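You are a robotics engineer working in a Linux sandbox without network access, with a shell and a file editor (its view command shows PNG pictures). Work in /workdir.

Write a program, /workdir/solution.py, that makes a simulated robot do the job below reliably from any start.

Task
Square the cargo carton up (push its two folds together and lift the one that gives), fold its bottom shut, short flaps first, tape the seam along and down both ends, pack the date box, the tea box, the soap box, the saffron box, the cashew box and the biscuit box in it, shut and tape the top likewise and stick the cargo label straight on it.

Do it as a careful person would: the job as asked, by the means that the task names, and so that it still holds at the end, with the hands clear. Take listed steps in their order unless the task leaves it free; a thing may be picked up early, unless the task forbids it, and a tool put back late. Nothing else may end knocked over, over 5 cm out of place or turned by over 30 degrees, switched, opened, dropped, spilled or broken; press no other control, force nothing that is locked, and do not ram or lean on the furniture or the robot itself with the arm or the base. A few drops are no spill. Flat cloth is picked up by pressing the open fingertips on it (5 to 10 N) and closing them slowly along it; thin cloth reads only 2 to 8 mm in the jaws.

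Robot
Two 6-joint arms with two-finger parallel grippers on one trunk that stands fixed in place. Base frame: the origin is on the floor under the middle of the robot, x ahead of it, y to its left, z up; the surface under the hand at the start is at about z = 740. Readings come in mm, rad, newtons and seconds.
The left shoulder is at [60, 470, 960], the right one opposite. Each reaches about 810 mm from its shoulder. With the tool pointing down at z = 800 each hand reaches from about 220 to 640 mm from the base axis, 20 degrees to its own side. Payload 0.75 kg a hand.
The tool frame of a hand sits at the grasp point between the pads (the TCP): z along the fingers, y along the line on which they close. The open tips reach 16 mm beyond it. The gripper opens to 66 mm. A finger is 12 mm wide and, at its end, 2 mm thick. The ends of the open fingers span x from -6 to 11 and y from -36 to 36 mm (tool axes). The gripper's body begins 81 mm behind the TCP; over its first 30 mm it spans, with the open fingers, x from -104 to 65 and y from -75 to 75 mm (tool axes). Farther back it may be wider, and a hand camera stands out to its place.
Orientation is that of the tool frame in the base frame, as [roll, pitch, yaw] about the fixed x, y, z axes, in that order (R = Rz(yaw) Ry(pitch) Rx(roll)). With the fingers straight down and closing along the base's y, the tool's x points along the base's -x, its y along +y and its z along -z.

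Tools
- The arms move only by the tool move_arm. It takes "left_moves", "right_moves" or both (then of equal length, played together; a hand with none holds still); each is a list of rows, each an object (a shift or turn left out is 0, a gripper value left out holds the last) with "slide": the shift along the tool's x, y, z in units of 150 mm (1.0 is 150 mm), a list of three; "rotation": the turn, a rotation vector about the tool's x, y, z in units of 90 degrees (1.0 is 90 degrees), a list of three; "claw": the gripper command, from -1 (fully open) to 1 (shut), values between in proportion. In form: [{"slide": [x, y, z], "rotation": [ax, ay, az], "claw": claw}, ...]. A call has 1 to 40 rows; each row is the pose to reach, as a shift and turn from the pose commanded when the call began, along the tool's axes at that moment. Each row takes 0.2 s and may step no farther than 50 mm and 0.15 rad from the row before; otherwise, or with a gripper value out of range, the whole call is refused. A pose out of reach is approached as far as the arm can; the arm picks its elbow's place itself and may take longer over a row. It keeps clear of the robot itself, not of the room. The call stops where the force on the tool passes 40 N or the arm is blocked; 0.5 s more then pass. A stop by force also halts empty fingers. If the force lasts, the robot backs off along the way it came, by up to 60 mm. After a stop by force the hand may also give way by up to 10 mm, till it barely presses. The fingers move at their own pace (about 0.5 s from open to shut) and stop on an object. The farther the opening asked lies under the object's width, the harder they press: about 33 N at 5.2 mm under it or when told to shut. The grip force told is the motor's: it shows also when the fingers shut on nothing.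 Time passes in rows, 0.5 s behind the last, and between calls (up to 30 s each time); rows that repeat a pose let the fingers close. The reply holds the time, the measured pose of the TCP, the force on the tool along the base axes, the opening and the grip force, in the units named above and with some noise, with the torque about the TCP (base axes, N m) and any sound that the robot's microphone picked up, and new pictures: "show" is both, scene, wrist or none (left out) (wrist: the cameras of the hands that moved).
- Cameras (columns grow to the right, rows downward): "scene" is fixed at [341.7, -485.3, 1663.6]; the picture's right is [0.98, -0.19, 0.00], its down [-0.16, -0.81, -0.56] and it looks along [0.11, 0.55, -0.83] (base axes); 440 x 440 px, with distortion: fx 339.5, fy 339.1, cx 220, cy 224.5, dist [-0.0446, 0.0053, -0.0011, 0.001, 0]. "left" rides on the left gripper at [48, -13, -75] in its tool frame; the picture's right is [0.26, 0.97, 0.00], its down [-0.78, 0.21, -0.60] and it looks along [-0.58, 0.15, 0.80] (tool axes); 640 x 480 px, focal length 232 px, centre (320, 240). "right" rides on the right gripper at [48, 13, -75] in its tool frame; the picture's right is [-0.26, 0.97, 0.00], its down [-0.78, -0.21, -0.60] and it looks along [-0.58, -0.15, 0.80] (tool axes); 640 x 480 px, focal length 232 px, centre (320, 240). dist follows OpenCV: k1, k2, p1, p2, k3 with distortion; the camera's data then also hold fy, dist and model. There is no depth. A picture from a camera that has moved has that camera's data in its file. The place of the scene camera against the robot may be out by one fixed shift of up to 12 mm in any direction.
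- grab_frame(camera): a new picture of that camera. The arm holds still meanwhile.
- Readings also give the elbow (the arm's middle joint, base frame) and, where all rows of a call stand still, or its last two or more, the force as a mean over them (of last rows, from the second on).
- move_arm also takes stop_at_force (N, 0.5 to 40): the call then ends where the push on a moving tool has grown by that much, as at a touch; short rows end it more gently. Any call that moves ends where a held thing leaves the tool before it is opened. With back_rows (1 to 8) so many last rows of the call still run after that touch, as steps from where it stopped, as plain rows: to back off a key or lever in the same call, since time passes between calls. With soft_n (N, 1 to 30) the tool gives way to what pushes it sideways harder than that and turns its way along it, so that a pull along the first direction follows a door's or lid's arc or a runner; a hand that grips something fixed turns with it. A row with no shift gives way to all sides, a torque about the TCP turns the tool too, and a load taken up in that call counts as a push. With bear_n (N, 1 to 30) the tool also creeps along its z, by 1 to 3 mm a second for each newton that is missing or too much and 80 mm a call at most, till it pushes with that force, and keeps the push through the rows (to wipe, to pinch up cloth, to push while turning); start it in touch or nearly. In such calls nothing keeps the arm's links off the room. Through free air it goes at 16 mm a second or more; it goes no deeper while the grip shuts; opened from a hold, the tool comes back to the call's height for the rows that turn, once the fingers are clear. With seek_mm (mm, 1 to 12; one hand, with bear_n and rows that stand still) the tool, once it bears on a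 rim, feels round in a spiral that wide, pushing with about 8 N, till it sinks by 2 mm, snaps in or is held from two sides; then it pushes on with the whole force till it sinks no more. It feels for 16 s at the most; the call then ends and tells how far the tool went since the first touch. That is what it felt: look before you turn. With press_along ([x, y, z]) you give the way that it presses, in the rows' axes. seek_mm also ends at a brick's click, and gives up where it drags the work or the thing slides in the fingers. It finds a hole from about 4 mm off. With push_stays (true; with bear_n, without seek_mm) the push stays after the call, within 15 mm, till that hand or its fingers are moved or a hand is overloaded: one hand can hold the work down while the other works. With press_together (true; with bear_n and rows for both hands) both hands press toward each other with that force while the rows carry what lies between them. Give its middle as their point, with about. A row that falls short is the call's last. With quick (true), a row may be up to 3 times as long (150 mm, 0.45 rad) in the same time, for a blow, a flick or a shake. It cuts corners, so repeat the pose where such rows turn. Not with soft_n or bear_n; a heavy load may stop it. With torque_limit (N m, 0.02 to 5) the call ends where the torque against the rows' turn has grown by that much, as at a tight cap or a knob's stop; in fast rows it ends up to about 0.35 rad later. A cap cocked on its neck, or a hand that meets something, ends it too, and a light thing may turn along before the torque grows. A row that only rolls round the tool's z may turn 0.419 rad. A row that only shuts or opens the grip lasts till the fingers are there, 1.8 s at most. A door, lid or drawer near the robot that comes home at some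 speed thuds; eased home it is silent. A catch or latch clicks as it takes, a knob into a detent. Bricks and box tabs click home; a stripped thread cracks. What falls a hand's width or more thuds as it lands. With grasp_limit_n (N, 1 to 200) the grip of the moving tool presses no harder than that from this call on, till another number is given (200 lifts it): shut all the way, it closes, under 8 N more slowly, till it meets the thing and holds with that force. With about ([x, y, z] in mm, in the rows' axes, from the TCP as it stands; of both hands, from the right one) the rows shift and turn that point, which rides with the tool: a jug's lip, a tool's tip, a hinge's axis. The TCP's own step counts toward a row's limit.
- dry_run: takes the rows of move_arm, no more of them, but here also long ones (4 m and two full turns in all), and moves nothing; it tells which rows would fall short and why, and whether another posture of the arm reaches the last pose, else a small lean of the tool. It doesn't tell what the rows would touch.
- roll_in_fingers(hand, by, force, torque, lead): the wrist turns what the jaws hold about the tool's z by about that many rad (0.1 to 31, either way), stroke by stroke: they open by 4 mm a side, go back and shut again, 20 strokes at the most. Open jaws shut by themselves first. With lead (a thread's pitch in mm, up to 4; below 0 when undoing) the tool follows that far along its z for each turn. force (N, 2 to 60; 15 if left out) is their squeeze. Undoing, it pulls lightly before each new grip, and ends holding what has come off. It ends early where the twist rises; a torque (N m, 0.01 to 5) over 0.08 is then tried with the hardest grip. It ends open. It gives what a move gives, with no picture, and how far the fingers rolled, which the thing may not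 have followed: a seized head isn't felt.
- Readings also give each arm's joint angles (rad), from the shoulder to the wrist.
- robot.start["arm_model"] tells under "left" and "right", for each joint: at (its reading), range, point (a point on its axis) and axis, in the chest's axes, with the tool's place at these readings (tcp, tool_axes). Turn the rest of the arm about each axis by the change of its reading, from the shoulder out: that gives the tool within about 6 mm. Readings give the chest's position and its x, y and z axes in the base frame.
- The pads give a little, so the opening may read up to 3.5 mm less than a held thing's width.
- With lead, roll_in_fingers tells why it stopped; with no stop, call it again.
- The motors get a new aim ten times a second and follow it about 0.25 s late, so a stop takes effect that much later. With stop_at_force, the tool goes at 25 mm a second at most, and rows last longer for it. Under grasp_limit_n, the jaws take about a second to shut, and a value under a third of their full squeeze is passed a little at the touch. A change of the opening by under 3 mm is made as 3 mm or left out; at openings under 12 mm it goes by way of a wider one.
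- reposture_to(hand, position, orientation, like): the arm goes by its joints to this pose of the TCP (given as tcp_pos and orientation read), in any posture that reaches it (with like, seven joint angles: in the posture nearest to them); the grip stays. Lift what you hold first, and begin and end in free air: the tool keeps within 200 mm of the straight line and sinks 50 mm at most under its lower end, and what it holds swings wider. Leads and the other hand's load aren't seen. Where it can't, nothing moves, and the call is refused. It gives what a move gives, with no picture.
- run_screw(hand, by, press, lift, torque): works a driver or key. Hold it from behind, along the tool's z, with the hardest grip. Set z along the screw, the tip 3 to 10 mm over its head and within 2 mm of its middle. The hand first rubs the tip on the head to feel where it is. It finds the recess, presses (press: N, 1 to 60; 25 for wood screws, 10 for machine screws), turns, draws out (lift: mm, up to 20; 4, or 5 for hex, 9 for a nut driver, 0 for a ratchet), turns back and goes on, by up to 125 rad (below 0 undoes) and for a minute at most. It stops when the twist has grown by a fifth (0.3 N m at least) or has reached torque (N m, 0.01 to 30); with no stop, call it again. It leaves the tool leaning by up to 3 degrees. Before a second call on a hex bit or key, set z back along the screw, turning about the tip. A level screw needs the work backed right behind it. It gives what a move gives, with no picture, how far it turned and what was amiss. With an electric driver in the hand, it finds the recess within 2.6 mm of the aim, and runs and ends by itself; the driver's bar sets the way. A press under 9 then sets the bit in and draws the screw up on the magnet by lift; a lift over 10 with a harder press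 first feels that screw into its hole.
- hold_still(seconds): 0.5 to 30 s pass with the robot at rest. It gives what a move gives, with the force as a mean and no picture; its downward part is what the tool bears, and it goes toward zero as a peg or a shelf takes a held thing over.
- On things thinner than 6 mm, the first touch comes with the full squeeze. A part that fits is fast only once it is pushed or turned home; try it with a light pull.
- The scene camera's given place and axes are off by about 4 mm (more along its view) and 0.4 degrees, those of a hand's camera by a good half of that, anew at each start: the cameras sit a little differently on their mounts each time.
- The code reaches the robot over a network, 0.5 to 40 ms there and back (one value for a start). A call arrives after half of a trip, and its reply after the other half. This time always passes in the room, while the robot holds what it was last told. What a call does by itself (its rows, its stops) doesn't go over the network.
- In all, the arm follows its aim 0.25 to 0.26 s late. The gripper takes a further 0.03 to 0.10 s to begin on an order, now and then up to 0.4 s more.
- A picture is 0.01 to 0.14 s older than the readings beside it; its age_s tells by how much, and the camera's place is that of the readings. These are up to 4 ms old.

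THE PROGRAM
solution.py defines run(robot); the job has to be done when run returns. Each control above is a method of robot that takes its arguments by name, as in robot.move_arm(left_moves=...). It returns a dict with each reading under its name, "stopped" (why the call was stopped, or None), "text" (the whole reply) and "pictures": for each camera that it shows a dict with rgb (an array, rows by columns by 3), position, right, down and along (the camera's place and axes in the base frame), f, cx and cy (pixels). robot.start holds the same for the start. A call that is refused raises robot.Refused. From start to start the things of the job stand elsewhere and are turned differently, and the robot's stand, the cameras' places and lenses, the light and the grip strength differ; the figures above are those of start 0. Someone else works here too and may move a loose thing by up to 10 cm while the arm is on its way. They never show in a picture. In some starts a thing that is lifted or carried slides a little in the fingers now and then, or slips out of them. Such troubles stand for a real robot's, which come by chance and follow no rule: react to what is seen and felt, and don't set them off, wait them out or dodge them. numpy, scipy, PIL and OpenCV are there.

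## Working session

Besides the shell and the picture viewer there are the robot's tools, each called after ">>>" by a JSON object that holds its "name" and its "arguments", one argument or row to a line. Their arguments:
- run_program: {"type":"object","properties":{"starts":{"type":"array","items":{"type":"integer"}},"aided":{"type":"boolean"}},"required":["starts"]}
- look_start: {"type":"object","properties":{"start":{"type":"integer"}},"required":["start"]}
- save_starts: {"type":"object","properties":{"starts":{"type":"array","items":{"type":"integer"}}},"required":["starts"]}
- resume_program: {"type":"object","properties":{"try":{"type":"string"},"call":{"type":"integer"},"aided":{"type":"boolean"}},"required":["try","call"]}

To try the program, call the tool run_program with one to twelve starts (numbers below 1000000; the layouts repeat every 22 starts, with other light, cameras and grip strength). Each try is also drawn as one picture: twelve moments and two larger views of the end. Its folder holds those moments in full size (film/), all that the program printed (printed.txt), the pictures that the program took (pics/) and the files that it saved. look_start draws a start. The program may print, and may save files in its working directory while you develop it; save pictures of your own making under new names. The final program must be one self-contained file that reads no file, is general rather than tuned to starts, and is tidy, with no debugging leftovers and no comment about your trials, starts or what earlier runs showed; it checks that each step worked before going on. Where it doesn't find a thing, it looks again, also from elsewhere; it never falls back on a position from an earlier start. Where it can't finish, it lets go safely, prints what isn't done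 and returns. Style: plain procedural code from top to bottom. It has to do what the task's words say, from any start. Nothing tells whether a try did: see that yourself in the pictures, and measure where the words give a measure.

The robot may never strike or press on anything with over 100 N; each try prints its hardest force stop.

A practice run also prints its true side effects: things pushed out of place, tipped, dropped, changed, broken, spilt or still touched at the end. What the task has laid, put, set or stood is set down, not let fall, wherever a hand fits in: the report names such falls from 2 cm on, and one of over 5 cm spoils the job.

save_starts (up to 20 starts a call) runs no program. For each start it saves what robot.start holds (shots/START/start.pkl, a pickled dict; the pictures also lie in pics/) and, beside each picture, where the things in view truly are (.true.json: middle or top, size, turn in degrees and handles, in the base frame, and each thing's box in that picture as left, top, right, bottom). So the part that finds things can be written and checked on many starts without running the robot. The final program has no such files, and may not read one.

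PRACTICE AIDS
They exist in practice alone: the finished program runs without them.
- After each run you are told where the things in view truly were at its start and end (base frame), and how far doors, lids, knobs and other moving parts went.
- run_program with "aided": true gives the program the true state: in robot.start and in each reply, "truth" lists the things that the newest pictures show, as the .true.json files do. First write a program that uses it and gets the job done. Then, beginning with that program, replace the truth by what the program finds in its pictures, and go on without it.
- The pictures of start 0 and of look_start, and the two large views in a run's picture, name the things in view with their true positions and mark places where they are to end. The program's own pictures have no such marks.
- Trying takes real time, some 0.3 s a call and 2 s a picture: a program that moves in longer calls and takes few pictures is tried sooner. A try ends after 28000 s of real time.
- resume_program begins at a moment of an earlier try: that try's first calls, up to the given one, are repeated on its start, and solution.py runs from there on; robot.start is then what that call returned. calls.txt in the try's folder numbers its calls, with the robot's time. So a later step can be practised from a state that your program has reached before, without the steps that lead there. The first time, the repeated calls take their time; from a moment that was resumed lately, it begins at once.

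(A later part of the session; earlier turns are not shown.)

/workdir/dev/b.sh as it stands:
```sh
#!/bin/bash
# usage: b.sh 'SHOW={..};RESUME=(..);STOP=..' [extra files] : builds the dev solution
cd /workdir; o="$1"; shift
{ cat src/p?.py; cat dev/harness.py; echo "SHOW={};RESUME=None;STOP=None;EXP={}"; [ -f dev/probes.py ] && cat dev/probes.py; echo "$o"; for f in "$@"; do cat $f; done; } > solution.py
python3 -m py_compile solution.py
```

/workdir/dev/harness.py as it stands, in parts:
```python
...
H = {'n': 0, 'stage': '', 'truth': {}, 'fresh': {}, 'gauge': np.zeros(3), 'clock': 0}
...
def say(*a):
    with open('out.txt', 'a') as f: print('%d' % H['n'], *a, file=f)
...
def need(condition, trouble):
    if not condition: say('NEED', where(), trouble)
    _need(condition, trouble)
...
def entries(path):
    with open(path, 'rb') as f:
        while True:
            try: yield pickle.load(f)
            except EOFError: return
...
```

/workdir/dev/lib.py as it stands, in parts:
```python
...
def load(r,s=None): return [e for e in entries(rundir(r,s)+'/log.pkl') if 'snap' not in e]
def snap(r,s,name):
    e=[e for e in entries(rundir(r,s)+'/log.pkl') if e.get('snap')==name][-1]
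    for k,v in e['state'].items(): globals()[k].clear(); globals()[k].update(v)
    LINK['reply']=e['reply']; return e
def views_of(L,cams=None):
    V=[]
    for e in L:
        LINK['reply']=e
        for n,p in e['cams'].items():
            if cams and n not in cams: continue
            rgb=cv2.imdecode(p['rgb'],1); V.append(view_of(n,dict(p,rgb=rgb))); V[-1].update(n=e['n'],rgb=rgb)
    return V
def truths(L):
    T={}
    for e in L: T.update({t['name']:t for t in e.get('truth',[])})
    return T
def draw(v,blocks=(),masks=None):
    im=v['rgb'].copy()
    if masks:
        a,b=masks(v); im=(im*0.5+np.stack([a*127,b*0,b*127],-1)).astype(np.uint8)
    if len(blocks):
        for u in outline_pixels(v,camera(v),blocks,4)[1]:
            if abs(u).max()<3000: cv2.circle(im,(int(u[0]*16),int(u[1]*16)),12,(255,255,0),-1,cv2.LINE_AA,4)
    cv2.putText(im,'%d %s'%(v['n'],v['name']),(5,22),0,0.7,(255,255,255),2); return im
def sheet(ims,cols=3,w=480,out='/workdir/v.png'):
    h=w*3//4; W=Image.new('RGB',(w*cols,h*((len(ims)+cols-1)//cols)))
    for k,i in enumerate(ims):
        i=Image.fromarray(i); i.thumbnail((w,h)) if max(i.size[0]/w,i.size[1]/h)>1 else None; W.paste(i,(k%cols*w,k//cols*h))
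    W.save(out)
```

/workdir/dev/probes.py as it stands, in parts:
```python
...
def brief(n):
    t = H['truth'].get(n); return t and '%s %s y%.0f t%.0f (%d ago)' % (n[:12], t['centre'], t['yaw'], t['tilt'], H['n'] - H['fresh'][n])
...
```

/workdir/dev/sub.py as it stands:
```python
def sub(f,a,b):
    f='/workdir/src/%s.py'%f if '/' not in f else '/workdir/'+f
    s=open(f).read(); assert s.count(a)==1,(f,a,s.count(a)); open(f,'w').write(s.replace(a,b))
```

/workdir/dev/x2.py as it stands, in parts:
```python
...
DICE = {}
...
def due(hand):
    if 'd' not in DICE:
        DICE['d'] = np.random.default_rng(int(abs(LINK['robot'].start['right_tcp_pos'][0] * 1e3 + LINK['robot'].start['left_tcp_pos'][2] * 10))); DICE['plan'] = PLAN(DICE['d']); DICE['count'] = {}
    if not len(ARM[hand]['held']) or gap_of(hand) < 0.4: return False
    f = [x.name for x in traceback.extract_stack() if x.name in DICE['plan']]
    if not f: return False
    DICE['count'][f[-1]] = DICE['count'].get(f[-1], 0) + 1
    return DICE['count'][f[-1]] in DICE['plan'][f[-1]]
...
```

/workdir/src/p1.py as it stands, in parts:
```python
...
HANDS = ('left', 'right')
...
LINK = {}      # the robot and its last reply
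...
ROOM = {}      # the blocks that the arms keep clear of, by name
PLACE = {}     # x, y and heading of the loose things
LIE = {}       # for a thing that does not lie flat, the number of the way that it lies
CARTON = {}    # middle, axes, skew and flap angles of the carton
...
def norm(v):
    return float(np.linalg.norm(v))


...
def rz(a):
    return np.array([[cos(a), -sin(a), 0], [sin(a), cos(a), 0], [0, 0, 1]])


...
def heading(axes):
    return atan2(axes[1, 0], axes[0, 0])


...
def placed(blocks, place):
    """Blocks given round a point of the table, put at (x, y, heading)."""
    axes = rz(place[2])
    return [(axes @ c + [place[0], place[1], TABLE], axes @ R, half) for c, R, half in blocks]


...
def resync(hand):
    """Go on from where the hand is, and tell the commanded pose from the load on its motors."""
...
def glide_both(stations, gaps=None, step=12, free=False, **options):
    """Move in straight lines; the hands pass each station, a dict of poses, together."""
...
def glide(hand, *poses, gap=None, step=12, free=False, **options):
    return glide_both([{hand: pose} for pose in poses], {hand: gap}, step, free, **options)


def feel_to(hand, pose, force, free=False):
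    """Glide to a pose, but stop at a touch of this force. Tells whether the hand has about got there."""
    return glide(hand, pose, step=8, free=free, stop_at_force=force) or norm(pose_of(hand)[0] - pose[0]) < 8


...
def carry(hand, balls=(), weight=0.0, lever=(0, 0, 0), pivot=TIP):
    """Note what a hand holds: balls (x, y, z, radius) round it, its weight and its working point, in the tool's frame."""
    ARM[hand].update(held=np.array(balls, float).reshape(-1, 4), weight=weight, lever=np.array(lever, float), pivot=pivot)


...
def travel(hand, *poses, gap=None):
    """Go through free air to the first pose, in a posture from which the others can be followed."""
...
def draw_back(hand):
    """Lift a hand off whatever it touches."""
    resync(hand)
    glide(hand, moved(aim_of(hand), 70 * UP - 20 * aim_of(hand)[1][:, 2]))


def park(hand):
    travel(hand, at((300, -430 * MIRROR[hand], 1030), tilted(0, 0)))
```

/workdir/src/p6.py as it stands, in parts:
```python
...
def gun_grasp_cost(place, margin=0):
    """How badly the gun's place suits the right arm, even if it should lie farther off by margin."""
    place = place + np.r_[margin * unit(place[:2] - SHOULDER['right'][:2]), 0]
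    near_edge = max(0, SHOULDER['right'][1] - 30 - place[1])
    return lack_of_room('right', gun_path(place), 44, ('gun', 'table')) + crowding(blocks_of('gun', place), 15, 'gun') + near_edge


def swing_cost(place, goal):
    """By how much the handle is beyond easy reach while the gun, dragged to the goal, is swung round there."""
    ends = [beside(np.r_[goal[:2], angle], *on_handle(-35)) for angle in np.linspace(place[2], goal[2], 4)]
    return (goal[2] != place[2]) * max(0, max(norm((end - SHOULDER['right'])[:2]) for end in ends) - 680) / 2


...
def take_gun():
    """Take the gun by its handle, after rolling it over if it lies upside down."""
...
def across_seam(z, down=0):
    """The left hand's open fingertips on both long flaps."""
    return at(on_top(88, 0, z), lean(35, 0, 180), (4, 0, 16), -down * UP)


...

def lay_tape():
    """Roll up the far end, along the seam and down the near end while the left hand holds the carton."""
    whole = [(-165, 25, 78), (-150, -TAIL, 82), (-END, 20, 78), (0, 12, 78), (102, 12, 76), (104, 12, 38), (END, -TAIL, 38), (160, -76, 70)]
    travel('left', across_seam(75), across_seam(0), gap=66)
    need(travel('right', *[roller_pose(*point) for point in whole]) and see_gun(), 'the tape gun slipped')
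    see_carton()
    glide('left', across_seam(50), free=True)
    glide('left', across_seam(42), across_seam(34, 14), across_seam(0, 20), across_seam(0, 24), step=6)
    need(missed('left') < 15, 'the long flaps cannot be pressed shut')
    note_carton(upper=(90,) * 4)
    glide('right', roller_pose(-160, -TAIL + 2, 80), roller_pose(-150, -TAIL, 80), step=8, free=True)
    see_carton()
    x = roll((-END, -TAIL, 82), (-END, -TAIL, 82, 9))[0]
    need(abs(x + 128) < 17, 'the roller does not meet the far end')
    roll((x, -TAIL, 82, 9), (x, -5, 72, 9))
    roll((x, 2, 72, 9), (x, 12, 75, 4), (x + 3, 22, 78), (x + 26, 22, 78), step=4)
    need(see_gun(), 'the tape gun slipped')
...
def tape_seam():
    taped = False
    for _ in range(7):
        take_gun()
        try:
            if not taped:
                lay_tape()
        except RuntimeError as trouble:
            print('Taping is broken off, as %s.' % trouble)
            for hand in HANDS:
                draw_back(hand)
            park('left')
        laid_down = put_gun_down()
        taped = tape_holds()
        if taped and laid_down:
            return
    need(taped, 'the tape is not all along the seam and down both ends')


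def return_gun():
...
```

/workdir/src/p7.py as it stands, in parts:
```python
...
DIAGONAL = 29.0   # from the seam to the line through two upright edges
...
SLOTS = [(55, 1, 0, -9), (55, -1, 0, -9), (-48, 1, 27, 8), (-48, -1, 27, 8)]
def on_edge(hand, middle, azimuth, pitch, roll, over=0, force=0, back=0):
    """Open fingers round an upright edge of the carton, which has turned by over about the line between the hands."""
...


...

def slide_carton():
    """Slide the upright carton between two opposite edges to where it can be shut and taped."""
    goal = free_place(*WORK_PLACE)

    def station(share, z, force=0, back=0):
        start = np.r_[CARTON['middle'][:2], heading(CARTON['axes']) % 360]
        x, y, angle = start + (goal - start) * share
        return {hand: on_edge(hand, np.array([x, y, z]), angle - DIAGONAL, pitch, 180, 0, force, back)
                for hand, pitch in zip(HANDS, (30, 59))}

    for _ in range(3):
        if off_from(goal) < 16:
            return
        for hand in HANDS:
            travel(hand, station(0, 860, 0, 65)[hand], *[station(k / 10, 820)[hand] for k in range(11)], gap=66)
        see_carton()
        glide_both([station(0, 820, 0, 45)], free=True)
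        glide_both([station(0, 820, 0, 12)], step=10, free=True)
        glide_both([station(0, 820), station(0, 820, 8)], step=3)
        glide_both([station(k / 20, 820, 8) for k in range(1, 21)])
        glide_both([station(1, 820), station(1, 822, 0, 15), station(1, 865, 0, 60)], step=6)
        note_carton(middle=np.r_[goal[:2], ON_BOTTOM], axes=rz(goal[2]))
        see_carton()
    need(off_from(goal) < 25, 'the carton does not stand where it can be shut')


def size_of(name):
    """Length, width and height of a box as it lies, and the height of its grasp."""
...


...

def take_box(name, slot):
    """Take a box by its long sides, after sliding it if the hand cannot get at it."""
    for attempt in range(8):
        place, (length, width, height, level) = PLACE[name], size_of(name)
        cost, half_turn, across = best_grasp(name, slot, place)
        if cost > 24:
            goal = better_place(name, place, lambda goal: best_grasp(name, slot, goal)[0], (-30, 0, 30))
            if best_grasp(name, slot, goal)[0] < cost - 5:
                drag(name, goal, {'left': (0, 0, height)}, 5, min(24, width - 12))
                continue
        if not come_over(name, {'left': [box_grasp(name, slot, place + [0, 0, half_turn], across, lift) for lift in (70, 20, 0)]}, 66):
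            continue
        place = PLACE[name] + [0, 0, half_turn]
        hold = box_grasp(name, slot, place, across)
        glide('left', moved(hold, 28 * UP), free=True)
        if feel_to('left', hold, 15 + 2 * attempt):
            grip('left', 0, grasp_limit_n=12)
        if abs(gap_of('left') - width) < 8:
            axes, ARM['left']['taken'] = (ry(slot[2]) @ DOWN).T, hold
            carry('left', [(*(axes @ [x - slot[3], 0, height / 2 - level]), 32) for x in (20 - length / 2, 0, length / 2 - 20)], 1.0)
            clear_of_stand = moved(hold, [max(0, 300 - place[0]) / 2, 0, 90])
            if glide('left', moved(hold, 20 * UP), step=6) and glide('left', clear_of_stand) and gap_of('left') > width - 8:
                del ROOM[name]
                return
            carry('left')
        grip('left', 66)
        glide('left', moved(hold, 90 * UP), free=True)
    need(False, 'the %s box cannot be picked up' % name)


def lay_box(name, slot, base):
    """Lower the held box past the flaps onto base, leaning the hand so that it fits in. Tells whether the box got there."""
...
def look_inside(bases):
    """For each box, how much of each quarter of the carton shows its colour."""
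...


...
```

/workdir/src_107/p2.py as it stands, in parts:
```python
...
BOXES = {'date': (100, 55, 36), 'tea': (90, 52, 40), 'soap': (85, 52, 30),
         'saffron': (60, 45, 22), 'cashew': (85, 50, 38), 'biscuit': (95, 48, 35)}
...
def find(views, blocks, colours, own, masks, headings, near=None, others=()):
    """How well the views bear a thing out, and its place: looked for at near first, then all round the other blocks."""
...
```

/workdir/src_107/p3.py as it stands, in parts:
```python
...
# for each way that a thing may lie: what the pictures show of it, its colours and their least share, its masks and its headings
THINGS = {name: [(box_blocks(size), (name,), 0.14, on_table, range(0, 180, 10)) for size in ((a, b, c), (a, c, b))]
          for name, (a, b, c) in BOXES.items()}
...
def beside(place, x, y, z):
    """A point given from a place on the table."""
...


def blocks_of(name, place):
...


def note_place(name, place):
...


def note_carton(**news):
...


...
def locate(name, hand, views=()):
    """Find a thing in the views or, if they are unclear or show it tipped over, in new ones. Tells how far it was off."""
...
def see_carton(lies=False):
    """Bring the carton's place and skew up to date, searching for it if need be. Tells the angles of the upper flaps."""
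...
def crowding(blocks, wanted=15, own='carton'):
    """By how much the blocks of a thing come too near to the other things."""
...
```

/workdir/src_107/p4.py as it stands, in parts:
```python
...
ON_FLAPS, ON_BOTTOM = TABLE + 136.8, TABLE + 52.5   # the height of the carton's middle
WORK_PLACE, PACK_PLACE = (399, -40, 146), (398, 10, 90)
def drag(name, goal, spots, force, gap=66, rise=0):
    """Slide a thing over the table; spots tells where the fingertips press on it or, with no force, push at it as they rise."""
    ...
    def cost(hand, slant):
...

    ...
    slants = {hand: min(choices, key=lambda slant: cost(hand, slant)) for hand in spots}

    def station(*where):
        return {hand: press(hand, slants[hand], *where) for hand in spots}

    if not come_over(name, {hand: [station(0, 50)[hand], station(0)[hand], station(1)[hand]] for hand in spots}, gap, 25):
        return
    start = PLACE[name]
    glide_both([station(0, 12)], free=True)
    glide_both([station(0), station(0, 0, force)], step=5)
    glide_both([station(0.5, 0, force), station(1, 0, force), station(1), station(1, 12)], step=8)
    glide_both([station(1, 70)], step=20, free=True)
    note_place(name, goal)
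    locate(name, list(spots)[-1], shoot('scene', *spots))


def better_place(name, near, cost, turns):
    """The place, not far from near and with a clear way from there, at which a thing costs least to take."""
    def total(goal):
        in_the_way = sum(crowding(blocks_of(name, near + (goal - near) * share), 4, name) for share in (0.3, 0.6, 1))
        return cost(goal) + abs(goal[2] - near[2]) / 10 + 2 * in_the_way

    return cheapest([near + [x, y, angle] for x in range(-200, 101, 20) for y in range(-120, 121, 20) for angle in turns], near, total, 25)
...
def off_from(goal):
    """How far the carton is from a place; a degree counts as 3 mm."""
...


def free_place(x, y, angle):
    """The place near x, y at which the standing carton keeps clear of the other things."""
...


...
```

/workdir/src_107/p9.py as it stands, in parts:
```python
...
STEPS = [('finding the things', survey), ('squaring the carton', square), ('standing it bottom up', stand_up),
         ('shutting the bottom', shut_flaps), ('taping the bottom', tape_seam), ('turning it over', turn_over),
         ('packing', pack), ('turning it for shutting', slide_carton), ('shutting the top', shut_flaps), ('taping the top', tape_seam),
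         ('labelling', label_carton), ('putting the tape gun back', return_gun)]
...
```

```bash
cd /workdir; cp -r src src_109; cat > /tmp/e.py <<'EOF'
exec(open('/workdir/dev/sub.py').read())
# way of a dragged thing
sub('p4','''        in_the_way = sum(crowding(blocks_of(name, near + (goal - near) * share), 4, name) for share in (0.3, 0.6, 1))
        return cost(goal) + abs(goal[2] - near[2]) / 10 + 2 * in_the_way
''','''        swing = abs(goal[2] - near[2])
        way = [(near + (goal - near) * [share, share, 0], 4) for share in (0.3, 0.6, 1)]
        way += [(np.r_[goal[:2], angle], 20) for angle in np.linspace(goal[2], near[2], math.ceil(swing / 25), endpoint=False)]
        return cost(goal) + swing / 10 + 2 * sum(crowding(blocks_of(name, place), wanted, name) for place, wanted in way)
''')
# guarded descent of a drag
sub('p4','''    glide_both([station(0, 12)], free=True)
    glide_both([station(0), station(0, 0, force)], step=5)
''','''    if name not in BOXES:
        glide_both([station(0, 12)], free=True)
    elif not feel_to('left', station(0, 4)['left'], 15, free=True):
        return draw_back('left')
    glide_both([station(0), station(0, 0, force)], step=5)
''')
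# boxes on end
sub('p3','for size in ((a, b, c), (a, c, b))]','for size in ((a, b, c), (a, c, b), (b, c, a))]')
sub('p7','''def take_box(name, slot):
    """Take a box by its long sides, after sliding it if the hand cannot get at it."""
    for attempt in range(8):
        place, (length, width, height, level) = PLACE[name], size_of(name)
''','''def topple(name):
    """Push over a box that stands on its end, towards the side that has more room."""
    place, (_, width, height, _) = PLACE[name], size_of(name)
    goals = {side: np.r_[beside(place, 0, side * 0.7 * height, 0)[:2], place[2]] for side in (1, -1)}
    side = min(goals, key=lambda side: crowding(blocks_of(name, goals[side]), 60, name) + goals[side][0] / 50)
    drag(name, goals[side], {'left': (0, -side * (width / 2 + 14), height - 12)}, 0, 0)


def take_box(name, slot):
    """Take a box by its long sides, after toppling or sliding it if the hand cannot get at it."""
    for attempt in range(10):
        place, (length, width, height, level) = PLACE[name], size_of(name)
        if height > length:
            topple(name)
            continue
''')
sub('p7',"if feel_to('left', hold, 15 + 2 * attempt):","if feel_to('left', hold, 15 + attempt):")
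# the carton goes back to its place before it is taped
sub('p7','''def slide_carton():
    """Slide the upright carton between two opposite edges to where it can be shut and taped."""
    goal = free_place(*WORK_PLACE)

    def station(share, z, force=0, back=0):
        start = np.r_[CARTON['middle'][:2], heading(CARTON['axes']) % 360]
        x, y, angle = start + (goal - start) * share
        return {hand: on_edge(hand, np.array([x, y, z]), angle - DIAGONAL, pitch, 180, 0, force, back)
''','''def slide_carton(goal=None):
    """Slide the standing carton between two opposite edges to where it can be shut and taped."""
    goal = free_place(*WORK_PLACE) if goal is None else goal
    level = max(820, CARTON['middle'][2] - 32)

    def station(share, lift, force=0, back=0):
        start = np.r_[CARTON['middle'][:2], heading(CARTON['axes']) % 360]
        x, y, angle = start + (goal - start) * share
        return {hand: on_edge(hand, np.array([x, y, level + lift]), angle - DIAGONAL, pitch, 180, 0, force, back)
''')
sub('p7','''            travel(hand, station(0, 860, 0, 65)[hand], *[station(k / 10, 820)[hand] for k in range(11)], gap=66)
        see_carton()
        glide_both([station(0, 820, 0, 45)], free=True)
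        glide_both([station(0, 820, 0, 12)], step=10, free=True)
        glide_both([station(0, 820), station(0, 820, 8)], step=3)
        glide_both([station(k / 20, 820, 8) for k in range(1, 21)])
        glide_both([station(1, 820), station(1, 822, 0, 15), station(1, 865, 0, 60)], step=6)
        note_carton(middle=np.r_[goal[:2], ON_BOTTOM], axes=rz(goal[2]))
''','''            travel(hand, station(0, 40, 0, 65)[hand], *[station(k / 10, 0)[hand] for k in range(11)], gap=66)
        see_carton()
        glide_both([station(0, 0, 0, 45)], free=True)
        glide_both([station(0, 0, 0, 12)], step=10, free=True)
        glide_both([station(0, 0), station(0, 0, 8)], step=3)
        glide_both([station(k / 20, 0, 8) for k in range(1, 21)])
        glide_both([station(1, 0), station(1, 2, 0, 15), station(1, 45, 0, 60)], step=6)
        note_carton(middle=np.r_[goal[:2], CARTON['middle'][2]], axes=rz(goal[2]))
''')
sub('p6','def lay_tape():','def lay_tape(place):')
sub('p6','''    see_carton()
    glide('left', across_seam(50), free=True)
''','''    see_carton()
    need(off_from(place) < 30, 'the carton has shifted')
    glide('left', across_seam(50), free=True)
''')
sub('p6','''    taped = False
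    for _ in range(7):
        take_gun()
        try:
            if not taped:
                lay_tape()
''','''    taped, place = False, free_place(*WORK_PLACE)
    for _ in range(10):
        take_gun()
        try:
            if not taped:
                lay_tape(place)
''')
sub('p6','''        if taped and laid_down:
            return
''','''        if taped and laid_down:
            return
        if laid_down and off_from(place) > 24:
            slide_carton(place)
''')
EOF
python /tmp/e.py; cat > /tmp/g.py <<'EOF'
exec(open('/workdir/dev/lib.py').read())
L=load('109',170); snap('109',170,'tape1')
e=[e for e in L if e['n']==192][0]
note_carton(**e['carton']); LIE['gun']=0; place=np.array([648.4,-204.8,167.8]); note_place('gun',place)
t=time.time()
goal=better_place('gun', place, lambda goal: gun_grasp_cost(goal, 15) + swing_cost(place, goal), range(-180, 180, 15))
print(goal,gun_grasp_cost(goal),time.time()-t, PLACE['label'])
for a in np.linspace(place[2],goal[2],7): print(round(a), round(40-crowding(blocks_of('gun',np.r_[goal[:2],a]),40,'gun')),end=' | ')
EOF
python /tmp/g.py
```

```text
[ 548.4 -284.8   92.8] 0.0 79.64314103126526 [ 317.4 -315.8   14.2]
168 17 | 155 19 | 143 27 | 130 40 | 118 40 | 105 40 | 93 40 | 
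```

```bash
cd /workdir; grep -n "" runs/109_start177/out.txt | sed -n '/== pack/,$p' | cut -c1-170 | sed -n '1,60p' | grep -i "saffron\|DROP\|crack" | head -20; grep -E "^ *(36[0-9]|37[0-2])\b" runs/109_start177/calls.txt | cut -c1-120; sed -n 60,80p dev/probes.py
```

```text
47:244 !! DROP lay_box/travel/emulate:2194 6 8 [408.  247.8 960.2]
56:291 !! DROP lay_box/travel/emulate:2194 8 12 [438.8 322.  949.7]
63:328 !! DROP lay_box/travel/emulate:2194 13 35 [463.8 383.3 892.8]
69:362 !! DROP lay_box/travel/emulate:2194 8 13 [512.  300.4 942.3]
70:364 laid saffron False [ 0  0 -2  0] [296. -92. -56.] y27 t0
71:391 locate saffron lie 0 [540.4 282.5 204. ] off 104 err [ 32.3 -12.2  90. ] calls 27
72:391 drag saffron [540.4 282.5 204. ] [580.4 222.5 204. ]
73:421 locate saffron lie 0 [531.9 282.7 203.7] off 9 err [ 23.8 -12.   89.7] calls 27
74:455 locate saffron lie 0 [516.5 286.2 197.1] off 90 err [ 10.5   3.5 -89.9] calls 27
75:455 drag saffron [516.5 286.2 197.1] [576.5 206.2 197.1]
76:485 locate saffron lie 0 [515.5 286.3 199.3] off 2 err [  9.4   3.5 -87.7] calls 27
78:494 locate saffron lie 0 [519.4 280.  135.9] off 112 err [-4.7  7.3 -0.1] calls 2
79:494 drag saffron [519.4 280.  135.9] [599.4 180.  135.9]
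80:499 locate saffron lie 0 [521.1 278.3 136.2] off 2 err [-2.9  5.6  0.2] calls 2
82:525 laid saffron True [-1  0 -2 33] [-51. -39. -87.] y-0 t180
85:539 !! DROP lay_box/travel/emulate:2194 2 12 [500.5 314.3 889. ]
360 751.4 s move_arm
361 752.8 s move_arm
362 757.3 s move_arm
363 759.4 s move_arm
364 759.4 s grab_frame
365 763.0 s move_arm
366 763.0 s grab_frame
367 768.3 s move_arm
368 768.3 s grab_frame
369 769.7 s move_arm
370 769.7 s grab_frame
371 770.9 s move_arm
372 770.9 s grab_frame
    finally:
        t = H['truth'].get('cargo label')
        t and say('label', ((np.array(t['centre']) - H['gauge'] - on_top(0, 0, 0)) @ CARTON['axes']).round(), 'y%.1f' % wrap(t['yaw'] - heading(CARTON['axes']) - 90, 180), t['tilt'], t['foot_top_z'], '%.2f' % H['score'])
```

```bash
cd /workdir; cat > /tmp/one.py <<'EOF'
def pack():
    L = [e for e in entries(glob.glob('/workdir/runs/109_start177*/log.pkl')[0]) if e.get('n') == 364 and 'snap' not in e][0]
    LINK['reply'] = H['real']; PLACE.update(L['place']); note_carton(**L['carton'])
    for n in ('date', 'tea', 'soap'): ROOM.pop(n, None)
    for h in HANDS: carry(h); resync(h)
    note_place('saffron', np.r_[512, 300, PLACE['saffron'][2]])
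    locate('saffron', 'left')
    take_box('saffron', SLOTS[3]); say('laid', lay_box('saffron', SLOTS[3], 0)); carry('left'); H['box'] = None
    look_inside(np.zeros(4)); say(brief('saffron box'))
STEPS[6] = ('x', pack)
_r2 = run
def run(robot):
    H['real'] = robot.start; real = robot.start
    global record
    _u = H.update
    _r2(robot)
EOF
sed -i 's/^        H.update(e\[.H.\]); robot.start = e\[.reply.\]/        real = robot.start; H.update(e["H"]); H["real"] = real; robot.start = e["reply"]/' dev/harness.py; grep -n "real" dev/harness.py | cut -c1-100
dev/b.sh "SHOW={};RESUME=('109_start177','pack');STOP='slide'" /tmp/one.py
```

```text
66:        real = robot.start; H.update(e["H"]); H["real"] = real; robot.start = e["reply"]; del STE
```

>>> {"name": "resume_program", "arguments": {
  "try": "109_start177",
  "call": 364,
  "aided": true
}}

```text
start 177: the program ran to its end; ended at 938 s after 108 calls; force stops 0; side effects: none; picture: runs/110_start177/film.png
truly, at the start (base frame, mm): cargo carton middle [430.0, 120.0, 742.0], turned -99.0 degrees; date box middle [340.0, 359.0, 758.0], turned -89.0 degrees; cargo carton inside top [386.0, 127.0, 828.0], turned -99.0 degrees; tea box middle [338.0, 503.0, 760.0], turned 104.0 degrees; soap box middle [477.0, 490.0, 755.0], turned -65.0 degrees; saffron box middle [623.0, 468.0, 751.0], turned 160.0 degrees; cashew box middle [508.0, 305.0, 759.0], turned 14.0 degrees; biscuit box middle [724.0, 366.0, 757.0], turned -143.0 degrees; cargo label middle [371.0, -295.0, 815.0], turned -60.0 degrees; cargo carton back bottom flap middle [311.0, -34.0, 752.0], turned to 0.0 degrees (shut 90.0, open 0.0); cargo carton right bottom flap middle [310.0, -69.0, 745.0], turned to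 -0.0 degrees (shut 90.0, open 0.0); cargo carton front bottom flap middle [337.0, 134.0, 742.0], turned to 0.0 degrees (shut 90.0, open 0.0); cargo carton back wall middle [404.0, -48.0, 752.0], turned to 178.0 degrees (shut 90.0, open 0.0); cargo carton left bottom flap middle [346.0, 168.0, 749.0], turned to 0.0 degrees (shut 90.0, open 0.0); cargo carton right wall middle [399.0, -83.0, 745.0], turned to 2.0 degrees (shut 90.0, open 0.0); cargo carton left wall middle [435.0, 155.0, 749.0], turned to 2.0 degrees (shut 90.0, open 0.0)
truly, at the end (base frame, mm): cargo carton middle [495.0, 6.0, 792.0], turned -94.0 degrees; date box middle [369.0, 60.0, 765.0], turned 88.0 degrees; cargo carton inside top [408.0, 12.0, 748.0], turned -94.0 degrees; tea box middle [450.0, 54.0, 773.0], turned -93.0 degrees; soap box middle [365.0, -43.0, 762.0], turned 93.0 degrees; saffron box middle [440.0, -43.0, 758.0], turned -93.0 degrees; cashew box middle [503.0, 329.0, 759.0], turned 15.0 degrees; biscuit box middle [724.0, 366.0, 757.0], turned -143.0 degrees; cargo label middle [371.0, -295.0, 815.0], turned -60.0 degrees; cargo carton left top flap middle [416.0, 130.0, 882.0], turned to -0.0 degrees (shut 90.0, open 0.0); cargo carton front top flap middle [495.0, 6.0, 886.0], turned to 0.1 degrees (shut 90.0, open 0.0); cargo carton back top flap middle [321.0, 11.0, 886.0], turned to -0.1 degrees (shut 90.0, open 0.0); cargo carton right top flap middle [400.0, -113.0, 882.0], turned to 0.0 degrees (shut 90.0, open 0.0); cargo carton left wall middle [416.0, 130.0, 792.0], turned to 87.7 degrees (shut 90.0, open 0.0); cargo carton back wall middle [321.0, 11.0, 792.0], turned to 92.3 degrees (shut 90.0, open 0.0); cargo carton left bottom flap middle [415.0, 87.0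, 746.0], turned to 89.9 degrees (shut 90.0, open 0.0)
truly, parts that move: cargo carton back bottom flap turns from 90 (shut) to 0 (open) degrees: 0 at the start, -2.5 to 90.3 on the way, 90.2 at the end; cargo carton right bottom flap turns from 90 (shut) to 0 (open) degrees: -0 at the start, -0 to 111.9 on the way, 89.9 at the end; cargo carton front bottom flap turns from 90 (shut) to 0 (open) degrees: 0 at the start, -1.5 to 90.3 on the way, 90.2 at the end; cargo carton back wall turns from 90 (shut) to 0 (open) degrees: 178 at the start, 45 to 178 on the way, 92.3 at the end; cargo carton left bottom flap turns from 90 (shut) to 0 (open) degrees: 0 at the start, 0 to 114.3 on the way, 89.9 at the end; cargo carton right wall turns from 90 (shut) to 0 (open) degrees: 2 at the start, 2 to 135 on the way, 87.7 at the end; cargo carton left wall turns from 90 (shut) to 0 (open) degrees: 2 at the start, 2 to 107.2 on the way, 87.7 at the end; cargo carton left top flap turns from 90 (shut) to 0 (open) degrees: 0 at the start, 0 to 0 on the way, -0 at the end
```

```bash
cd /workdir; cut -c1-200 runs/110_start177/out.txt; cat runs/110_start177/printed.txt
```

```text
229 == pack 500 s
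256 locate saffron lie 0 [533.1 279.2 203.9] off 53 err [ 25.  -15.5  89.9] calls 27
256 drag saffron [533.1 279.2 203.9] [573.1 219.2 203.9]
286 locate saffron lie 0 [531.3 283.  204.2] off 4 err [ 23.3 -11.7 -89.8] calls 27
304 locate saffron lie 2 [504.3 288.7 191.5] off inf err [-0.8  3.9 86.5] calls 11
304 drag saffron [504.3 288.7 191.5] [512.7 247.5 191.5]
309 locate saffron lie 2 [504.7 288.7 192. ] off 1 err [-0.3  3.9 87. ] calls 2
318 locate saffron lie 0 [514.9 248.2 105.1] off inf err [-1.2  4.5  0.1] calls 2
330 see lay_box [403.   12.1 792.5] 86 skew -1 [5 3 5 0] moved 8 err [-1.4  1.7  0.5] 0.1 true wall [87.7] tilt 90 bb90 fb90 lb90
335 laid True
337 saffron box [440.0, -43.0, 758.0] y-93 t180 (0 ago)
337 == slide 938 s
337 == end 938 s, cpu 61
```

```bash
cd /workdir; cat > /tmp/f2.py <<'EOF'
exec(open('/workdir/dev/lib.py').read())
r,s,name='110',177,'saffron'
L=load(r,s); snap(r,s,'pack')
last=[e for e in L if e['n']==240][0]
PLACE.update(last['place'])
for k in ('date','tea','soap'): ROOM.pop(k,None)
for k in list(ROOM):
    if k in BOXES and k in PLACE: ROOM[k]=blocks_of(k,PLACE[k])
T=truths([e for e in L if e['n']<=300])[name+' box']
S=[e for e in L if e['n']<=304 and e['cams']]
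print(np.array(T['centre']),T['yaw'],T['tilt'])
ims=[]
for i,e in enumerate(S):
    if 'look_at' in e['tag']: st=[e]
    elif 'come_over' in e['tag'] and 'scene' in e['cams']: st=S[i:i+2]
    else: continue
    V=views_of(st); out=[]
    for lie in (0,1,2):
        sc,pl=find(V,*THINGS[name][lie],np.r_[512,300,180.])
        out.append('%d: %.2f %3.0f'%(lie,sc,norm(pl[:2]-T['centre'][:2])))
    print('   ',st[0]['n'],len(V),' | '.join(out)); ims.append(draw(V[-1],placed(THINGS[name][2][0],pl)))
sheet(ims[:6],3,520)
EOF
python /tmp/f2.py
```

```text
[509. 284. 770.] 105.0 90
    231 1 0: 0.44  24 | 1: 0.42  19 | 2: 0.41   4
    240 1 0: 0.38  21 | 1: 0.43  18 | 2: 0.39   5
    249 1 0: 0.38  20 | 1: 0.47  18 | 2: 0.44   6
    258 2 0: 0.33  14 | 1: 0.51 710 | 2: 0.42 716
    261 1 0: 0.46  23 | 1: 0.46  19 | 2: 0.40   5
    268 2 0: 0.30  20 | 1: 0.50 710 | 2: 0.42 716
    270 1 0: 0.38  20 | 1: 0.47  18 | 2: 0.45   6
    277 2 0: 0.30  20 | 1: 0.52 710 | 2: 0.42 716
    279 1 0: 0.38  20 | 1: 0.47  18 | 2: 0.44   5
    286 2 0: 0.20  69 | 1: 0.54 710 | 2: 0.45 716
    295 1 0: 0.00 354 | 1: 0.00 255 | 2: 0.00 256
    304 1 0: 0.36   8 | 1: 0.43   5 | 2: 0.68   7
```

View /workdir/v.png

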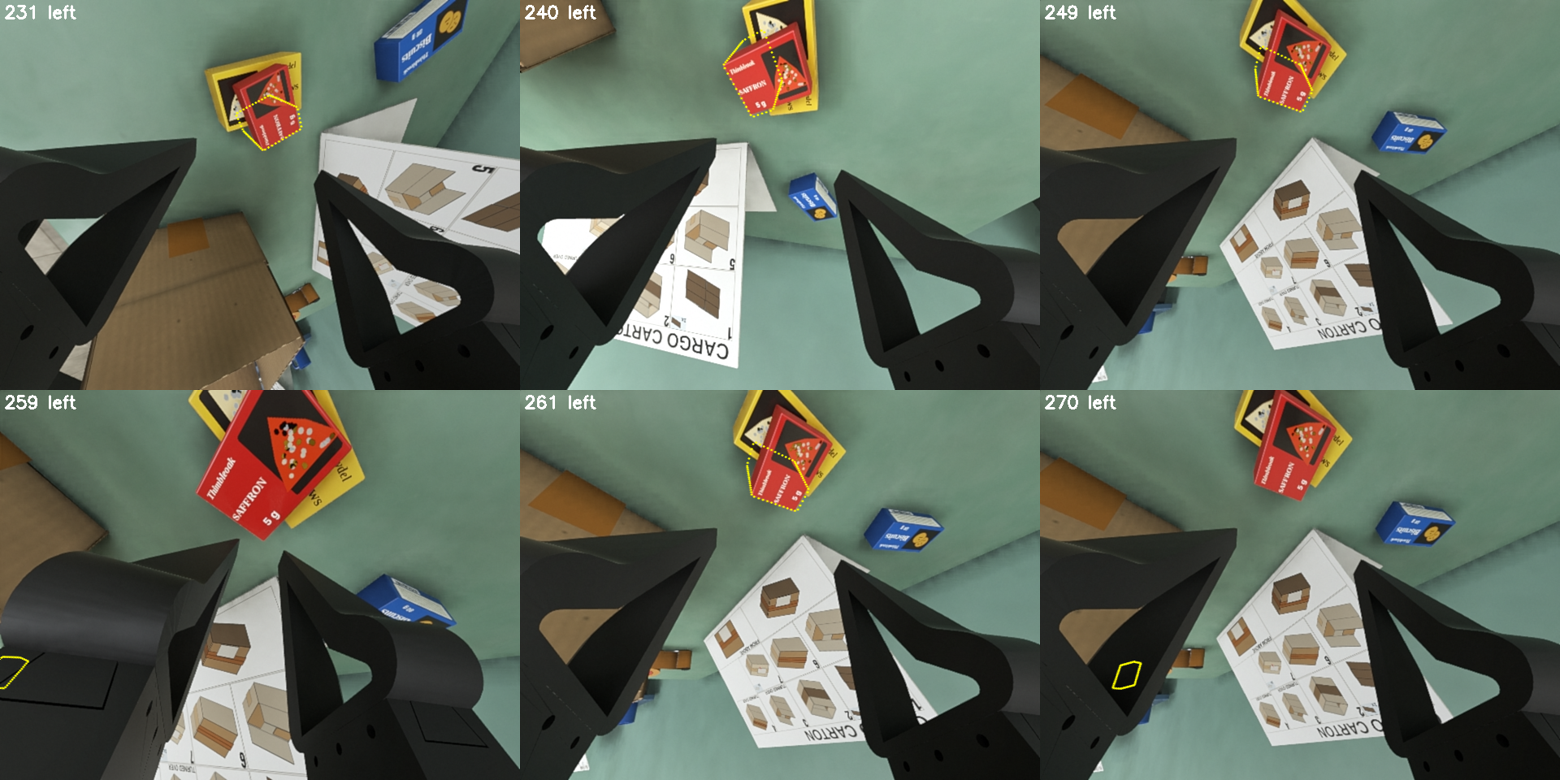

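```bash
cd /workdir; cat > /tmp/plan.py <<'EOF'
PLAN=lambda d:{'lay_tape':[[2],[2,5],[99]][d.integers(3)]}
_ts = tape_seam
def tape_seam():
    due('right'); d = DICE['d']
    off = np.array([d.uniform(-45, 35), d.uniform(-30, 50), d.uniform(-16, 16)])
    off *= max(1, 38 / norm(off * [1, 1, 3]))
    say('!! DISPLACE', off)
    try: slide_carton(free_place(*WORK_PLACE) + off)
    except RuntimeError as e: say('!! displace failed', e)
    park('left'); _ts()
STEPS[4] = STEPS[9] = ('x', tape_seam)
_sc = slide_carton
def slide_carton(*a):
    _sc(*a); say('!! slid', PLACE['carton'], a, brief('cargo carton'))
STEPS[7] = ('x', slide_carton)
EOF
dev/b.sh "SHOW={}" dev/x2.py /tmp/plan.py
```

```text
(no output)
```

>>> {"name": "run_program", "arguments": {
  "starts": [170,179,188,189,190,191,192,193,194,195,198,199],
  "aided": true
}}

```text
start 170: the program ran to its end; ended at 1284 s after 383 calls; force stops 0; side effects: none; picture: runs/111_start170/film.png
truly, at the start (base frame, mm): cargo carton middle [379.0, 94.0, 742.0], turned -62.0 degrees; date box middle [321.0, 297.0, 758.0], turned -12.0 degrees; cargo carton inside top [340.0, 73.0, 828.0], turned -62.0 degrees; tea box middle [330.0, 413.0, 760.0], turned -136.0 degrees; soap box middle [448.0, 299.0, 755.0], turned 9.0 degrees; saffron box middle [430.0, 470.0, 751.0], turned -7.0 degrees; cashew box middle [532.0, 422.0, 759.0], turned -59.0 degrees; biscuit box middle [701.0, 401.0, 757.0], turned -116.0 degrees; cargo label middle [303.0, -315.0, 815.0], turned -76.0 degrees; cargo carton left bottom flap middle [283.0, 82.0, 749.0], turned to 0.0 degrees (shut 90.0, open 0.0); cargo carton front bottom flap middle [296.0, 50.0, 742.0], turned to 0.0 degrees (shut 90.0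, open 0.0); cargo carton left wall middle [362.0, 125.0, 749.0], turned to 2.0 degrees (shut 90.0, open 0.0); cargo carton back bottom flap middle [377.0, -100.0, 752.0], turned to 0.0 degrees (shut 90.0, open 0.0); cargo carton back wall middle [460.0, -55.0, 752.0], turned to 178.0 degrees (shut 90.0, open 0.0); cargo carton right bottom flap middle [397.0, -129.0, 745.0], turned to -0.0 degrees (shut 90.0, open 0.0); cargo carton left top flap middle [441.0, 168.0, 749.0], turned to 0.0 degrees (shut 90.0, open 0.0)
truly, at the end (base frame, mm): cargo carton middle [336.0, -112.0, 876.0], turned -33.0 degrees; date box middle [321.0, 297.0, 758.0], turned -12.0 degrees; cargo carton inside top [383.0, -39.0, 921.0], turned -33.0 degrees; tea box middle [330.0, 413.0, 760.0], turned -136.0 degrees; soap box middle [448.0, 299.0, 755.0], turned 9.0 degrees; saffron box middle [430.0, 470.0, 751.0], turned -7.0 degrees; cashew box middle [532.0, 422.0, 759.0], turned -59.0 degrees; biscuit box middle [701.0, 401.0, 757.0], turned -116.0 degrees; cargo label middle [303.0, -315.0, 815.0], turned -76.0 degrees; label feeder middle [328.0, -309.0, 777.0], turned -76.0 degrees; cargo carton front bottom flap middle [355.0, -83.0, 953.0], turned to 53.0 degrees (shut 90.0, open 0.0); cargo carton right bottom flap middle [453.0, -83.0, 924.0], turned to 88.9 degrees (shut 90.0, open 0.0); cargo carton front top flap middle [337.0, -112.0, 783.0], turned to 0.4 degrees (shut 90.0, open 0.0); cargo carton right wall middle [489.0, -107.0, 876.0], turned to 87.7 degrees (shut 90.0, open 0.0); cargo carton left wall middle [284.0, 25.0, 876.0], turned to 87.7 degrees (shut 90.0, open 0.0); cargo carton left bottom flap middle [319.0, 0.0, 924.0], turned to 88.9 degrees (shut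 90.0, open 0.0)
truly, parts that move: cargo carton left bottom flap turns from 90 (shut) to 0 (open) degrees: 0 at the start, 0 to 111.8 on the way, 88.9 at the end; cargo carton front bottom flap turns from 90 (shut) to 0 (open) degrees: 0 at the start, -1.5 to 90.3 on the way, 53 at the end; cargo carton left wall turns from 90 (shut) to 0 (open) degrees: 2 at the start, 2 to 135 on the way, 87.7 at the end; cargo carton back bottom flap turns from 90 (shut) to 0 (open) degrees: 0 at the start, -2.6 to 90.3 on the way, 53 at the end; cargo carton back wall turns from 90 (shut) to 0 (open) degrees: 178 at the start, 45 to 178 on the way, 92.3 at the end; cargo carton right bottom flap turns from 90 (shut) to 0 (open) degrees: -0 at the start, -0 to 111.7 on the way, 88.9 at the end; cargo carton left top flap turns from 90 (shut) to 0 (open) degrees: 0 at the start, 0 to 0 on the way, -0 at the end; cargo carton front top flap turns from 90 (shut) to 0 (open) degrees: 0 at the start, 0 to 8.3 on the way, 0.4 at the end
Taping is broken off, as the carton has shifted.
Taping is broken off, as the tape gun slipped.
Taping is broken off, as the tape gun slipped.
Stopped, as a pose is out of the right arm's reach. Not done: tape1, flip, pack, slide, shut2, tape2, label, home.

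start 179: the program ran to its end; ended at 1603 s after 648 calls; force stops 0; side effects: none; picture: runs/111_start179/film.png
truly, at the start (base frame, mm): cargo carton middle [370.0, 135.0, 742.0], turned -90.0 degrees; date box middle [521.0, 504.0, 758.0], turned 2.0 degrees; cargo carton inside top [325.0, 135.0, 828.0], turned -90.0 degrees; tea box middle [239.0, 525.0, 760.0], turned 174.0 degrees; soap box middle [248.0, 326.0, 755.0], turned -170.0 degrees; saffron box middle [358.0, 539.0, 751.0], turned 24.0 degrees; cashew box middle [583.0, 352.0, 759.0], turned -19.0 degrees; biscuit box middle [385.0, 344.0, 757.0], turned 34.0 degrees; cargo label middle [270.0, -265.0, 815.0], turned -90.0 degrees; cargo carton back bottom flap middle [276.0, -35.0, 752.0], turned to 0.0 degrees (shut 90.0, open 0.0); cargo carton back wall middle [370.0, -35.0, 752.0], turned to 178.0 degrees (shut 90.0, open 0.0); cargo carton front bottom flap middle [276.0, 135.0, 742.0], turned to 0.0 degrees (shut 90.0, open 0.0); cargo carton left bottom flap middle [280.0, 170.0, 749.0], turned to 0.0 degrees (shut 90.0, open 0.0); cargo carton back top flap middle [464.0, -35.0, 752.0], turned to 0.0 degrees (shut 90.0, open 0.0); cargo carton left wall middle [370.0, 170.0, 749.0], turned to 2.0 degrees (shut 90.0, open 0.0); cargo carton front top flap middle [464.0, 135.0, 742.0], turned to 0.0 degrees (shut 90.0, open 0.0)
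truly, at the end (base frame, mm): cargo carton middle [450.0, 31.0, 792.0], turned -33.0 degrees; cargo label middle [373.0, -72.0, 845.0], turned 59.0 degrees; label feeder middle [296.0, -265.0, 777.0], turned -90.0 degrees; red tape gun middle [522.0, -372.0, 769.0], turned 80.0 degrees; cargo carton back wall middle [357.0, -116.0, 792.0], turned to 90.3 degrees (shut 90.0, open 0.0); cargo carton back top flap middle [380.0, -79.0, 843.0], turned to 90.2 degrees (shut 90.0, open 0.0); cargo carton right top flap middle [469.0, -85.0, 839.0], turned to 90.0 degrees (shut 90.0, open 0.0); cargo carton right wall middle [506.0, -108.0, 792.0], turned to 89.7 degrees (shut 90.0, open 0.0)
truly, parts that move: cargo carton back bottom flap turns from 90 (shut) to 0 (open) degrees: 0 at the start, -2.5 to 90.3 on the way, 90 at the end; cargo carton back wall turns from 90 (shut) to 0 (open) degrees: 178 at the start, 45 to 178 on the way, 90.3 at the end; cargo carton front bottom flap turns from 90 (shut) to 0 (open) degrees: 0 at the start, -1.5 to 90.3 on the way, 90 at the end; cargo carton left bottom flap turns from 90 (shut) to 0 (open) degrees: 0 at the start, 0 to 112.7 on the way, 89.7 at the end; cargo carton back top flap turns from 90 (shut) to 0 (open) degrees: 0 at the start, -1.7 to 90.3 on the way, 90.2 at the end; cargo carton left wall turns from 90 (shut) to 0 (open) degrees: 2 at the start, 2 to 135 on the way, 89.7 at the end; cargo carton front top flap turns from 90 (shut) to 0 (open) degrees: 0 at the start, 0 to 90.3 on the way, 90.2 at the end; cargo carton left top flap turns from 90 (shut) to 0 (open) degrees: 0 at the start, 0 to 112.9 on the way, 90 at the end
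Taping is broken off, as the carton has shifted.
Taping is broken off, as the carton has shifted.
The carton is packed, taped and labelled.

start 188: the program ran to its end; ended at 2245 s after 809 calls; force stops 0; side effects: none; picture: runs/111_start188/film.png
truly, at the start (base frame, mm): cargo carton middle [376.0, 77.0, 742.0], turned -76.0 degrees; date box middle [337.0, 308.0, 758.0], turned -19.0 degrees; cargo carton inside top [333.0, 66.0, 828.0], turned -76.0 degrees; tea box middle [338.0, 442.0, 760.0], turned -9.0 degrees; soap box middle [393.0, 540.0, 755.0], turned -132.0 degrees; saffron box middle [554.0, 480.0, 751.0], turned -97.0 degrees; cashew box middle [465.0, 319.0, 759.0], turned -86.0 degrees; biscuit box middle [614.0, 360.0, 757.0], turned 22.0 degrees; cargo label middle [321.0, -319.0, 815.0], turned -60.0 degrees; cargo carton front bottom flap middle [285.0, 53.0, 742.0], turned to 0.0 degrees (shut 90.0, open 0.0); cargo carton left bottom flap middle [280.0, 88.0, 749.0], turned to 0.0 degrees (shut 90.0, open 0.0); cargo carton left wall middle [367.0, 111.0, 749.0], turned to 2.0 degrees (shut 90.0, open 0.0); cargo carton back bottom flap middle [327.0, -111.0, 752.0], turned to 0.0 degrees (shut 90.0, open 0.0); cargo carton back wall middle [418.0, -88.0, 752.0], turned to 178.0 degrees (shut 90.0, open 0.0); cargo carton left top flap middle [454.0, 133.0, 749.0], turned to 0.0 degrees (shut 90.0, open 0.0); cargo carton front top flap middle [467.0, 100.0, 742.0], turned to 0.0 degrees (shut 90.0, open 0.0)
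truly, at the end (base frame, mm): cargo carton middle [450.0, 35.0, 792.0], turned -32.0 degrees; cargo label middle [383.0, -76.0, 845.0], turned 58.0 degrees; label feeder middle [343.0, -306.0, 777.0], turned -60.0 degrees; red tape gun middle [556.0, -410.0, 769.0], turned 105.0 degrees; cargo carton back wall middle [359.0, -113.0, 792.0], turned to 90.5 degrees (shut 90.0, open 0.0); cargo carton back top flap middle [382.0, -76.0, 843.0], turned to 90.3 degrees (shut 90.0, open 0.0); cargo carton right top flap middle [471.0, -81.0, 839.0], turned to 90.0 degrees (shut 90.0, open 0.0); cargo carton right wall middle [508.0, -104.0, 792.0], turned to 89.5 degrees (shut 90.0, open 0.0)
truly, parts that move: cargo carton front bottom flap turns from 90 (shut) to 0 (open) degrees: 0 at the start, -1.5 to 90.3 on the way, 90 at the end; cargo carton left bottom flap turns from 90 (shut) to 0 (open) degrees: 0 at the start, 0 to 111.1 on the way, 89.7 at the end; cargo carton left wall turns from 90 (shut) to 0 (open) degrees: 2 at the start, 2 to 106 on the way, 89.5 at the end; cargo carton back bottom flap turns from 90 (shut) to 0 (open) degrees: 0 at the start, -2.6 to 90.3 on the way, 90 at the end; cargo carton back wall turns from 90 (shut) to 0 (open) degrees: 178 at the start, 45 to 178 on the way, 90.5 at the end; cargo carton left top flap turns from 90 (shut) to 0 (open) degrees: 0 at the start, 0 to 109.2 on the way, 90 at the end; cargo carton front top flap turns from 90 (shut) to 0 (open) degrees: 0 at the start, 0 to 90.3 on the way, 90.2 at the end; cargo carton back top flap turns from 90 (shut) to 0 (open) degrees: 0 at the start, -3.1 to 90.3 on the way, 90.3 at the end
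Taping is broken off, as the carton has shifted.
Taping is broken off, as the tape gun slipped.
Taping is broken off, as the carton has shifted.
Taping is broken off, as the tape gun slipped.
The carton is packed, taped and labelled.

start 189: the program ran to its end; ended at 2143 s after 748 calls; force stops 0; side effects: none; picture: runs/111_start189/film.png
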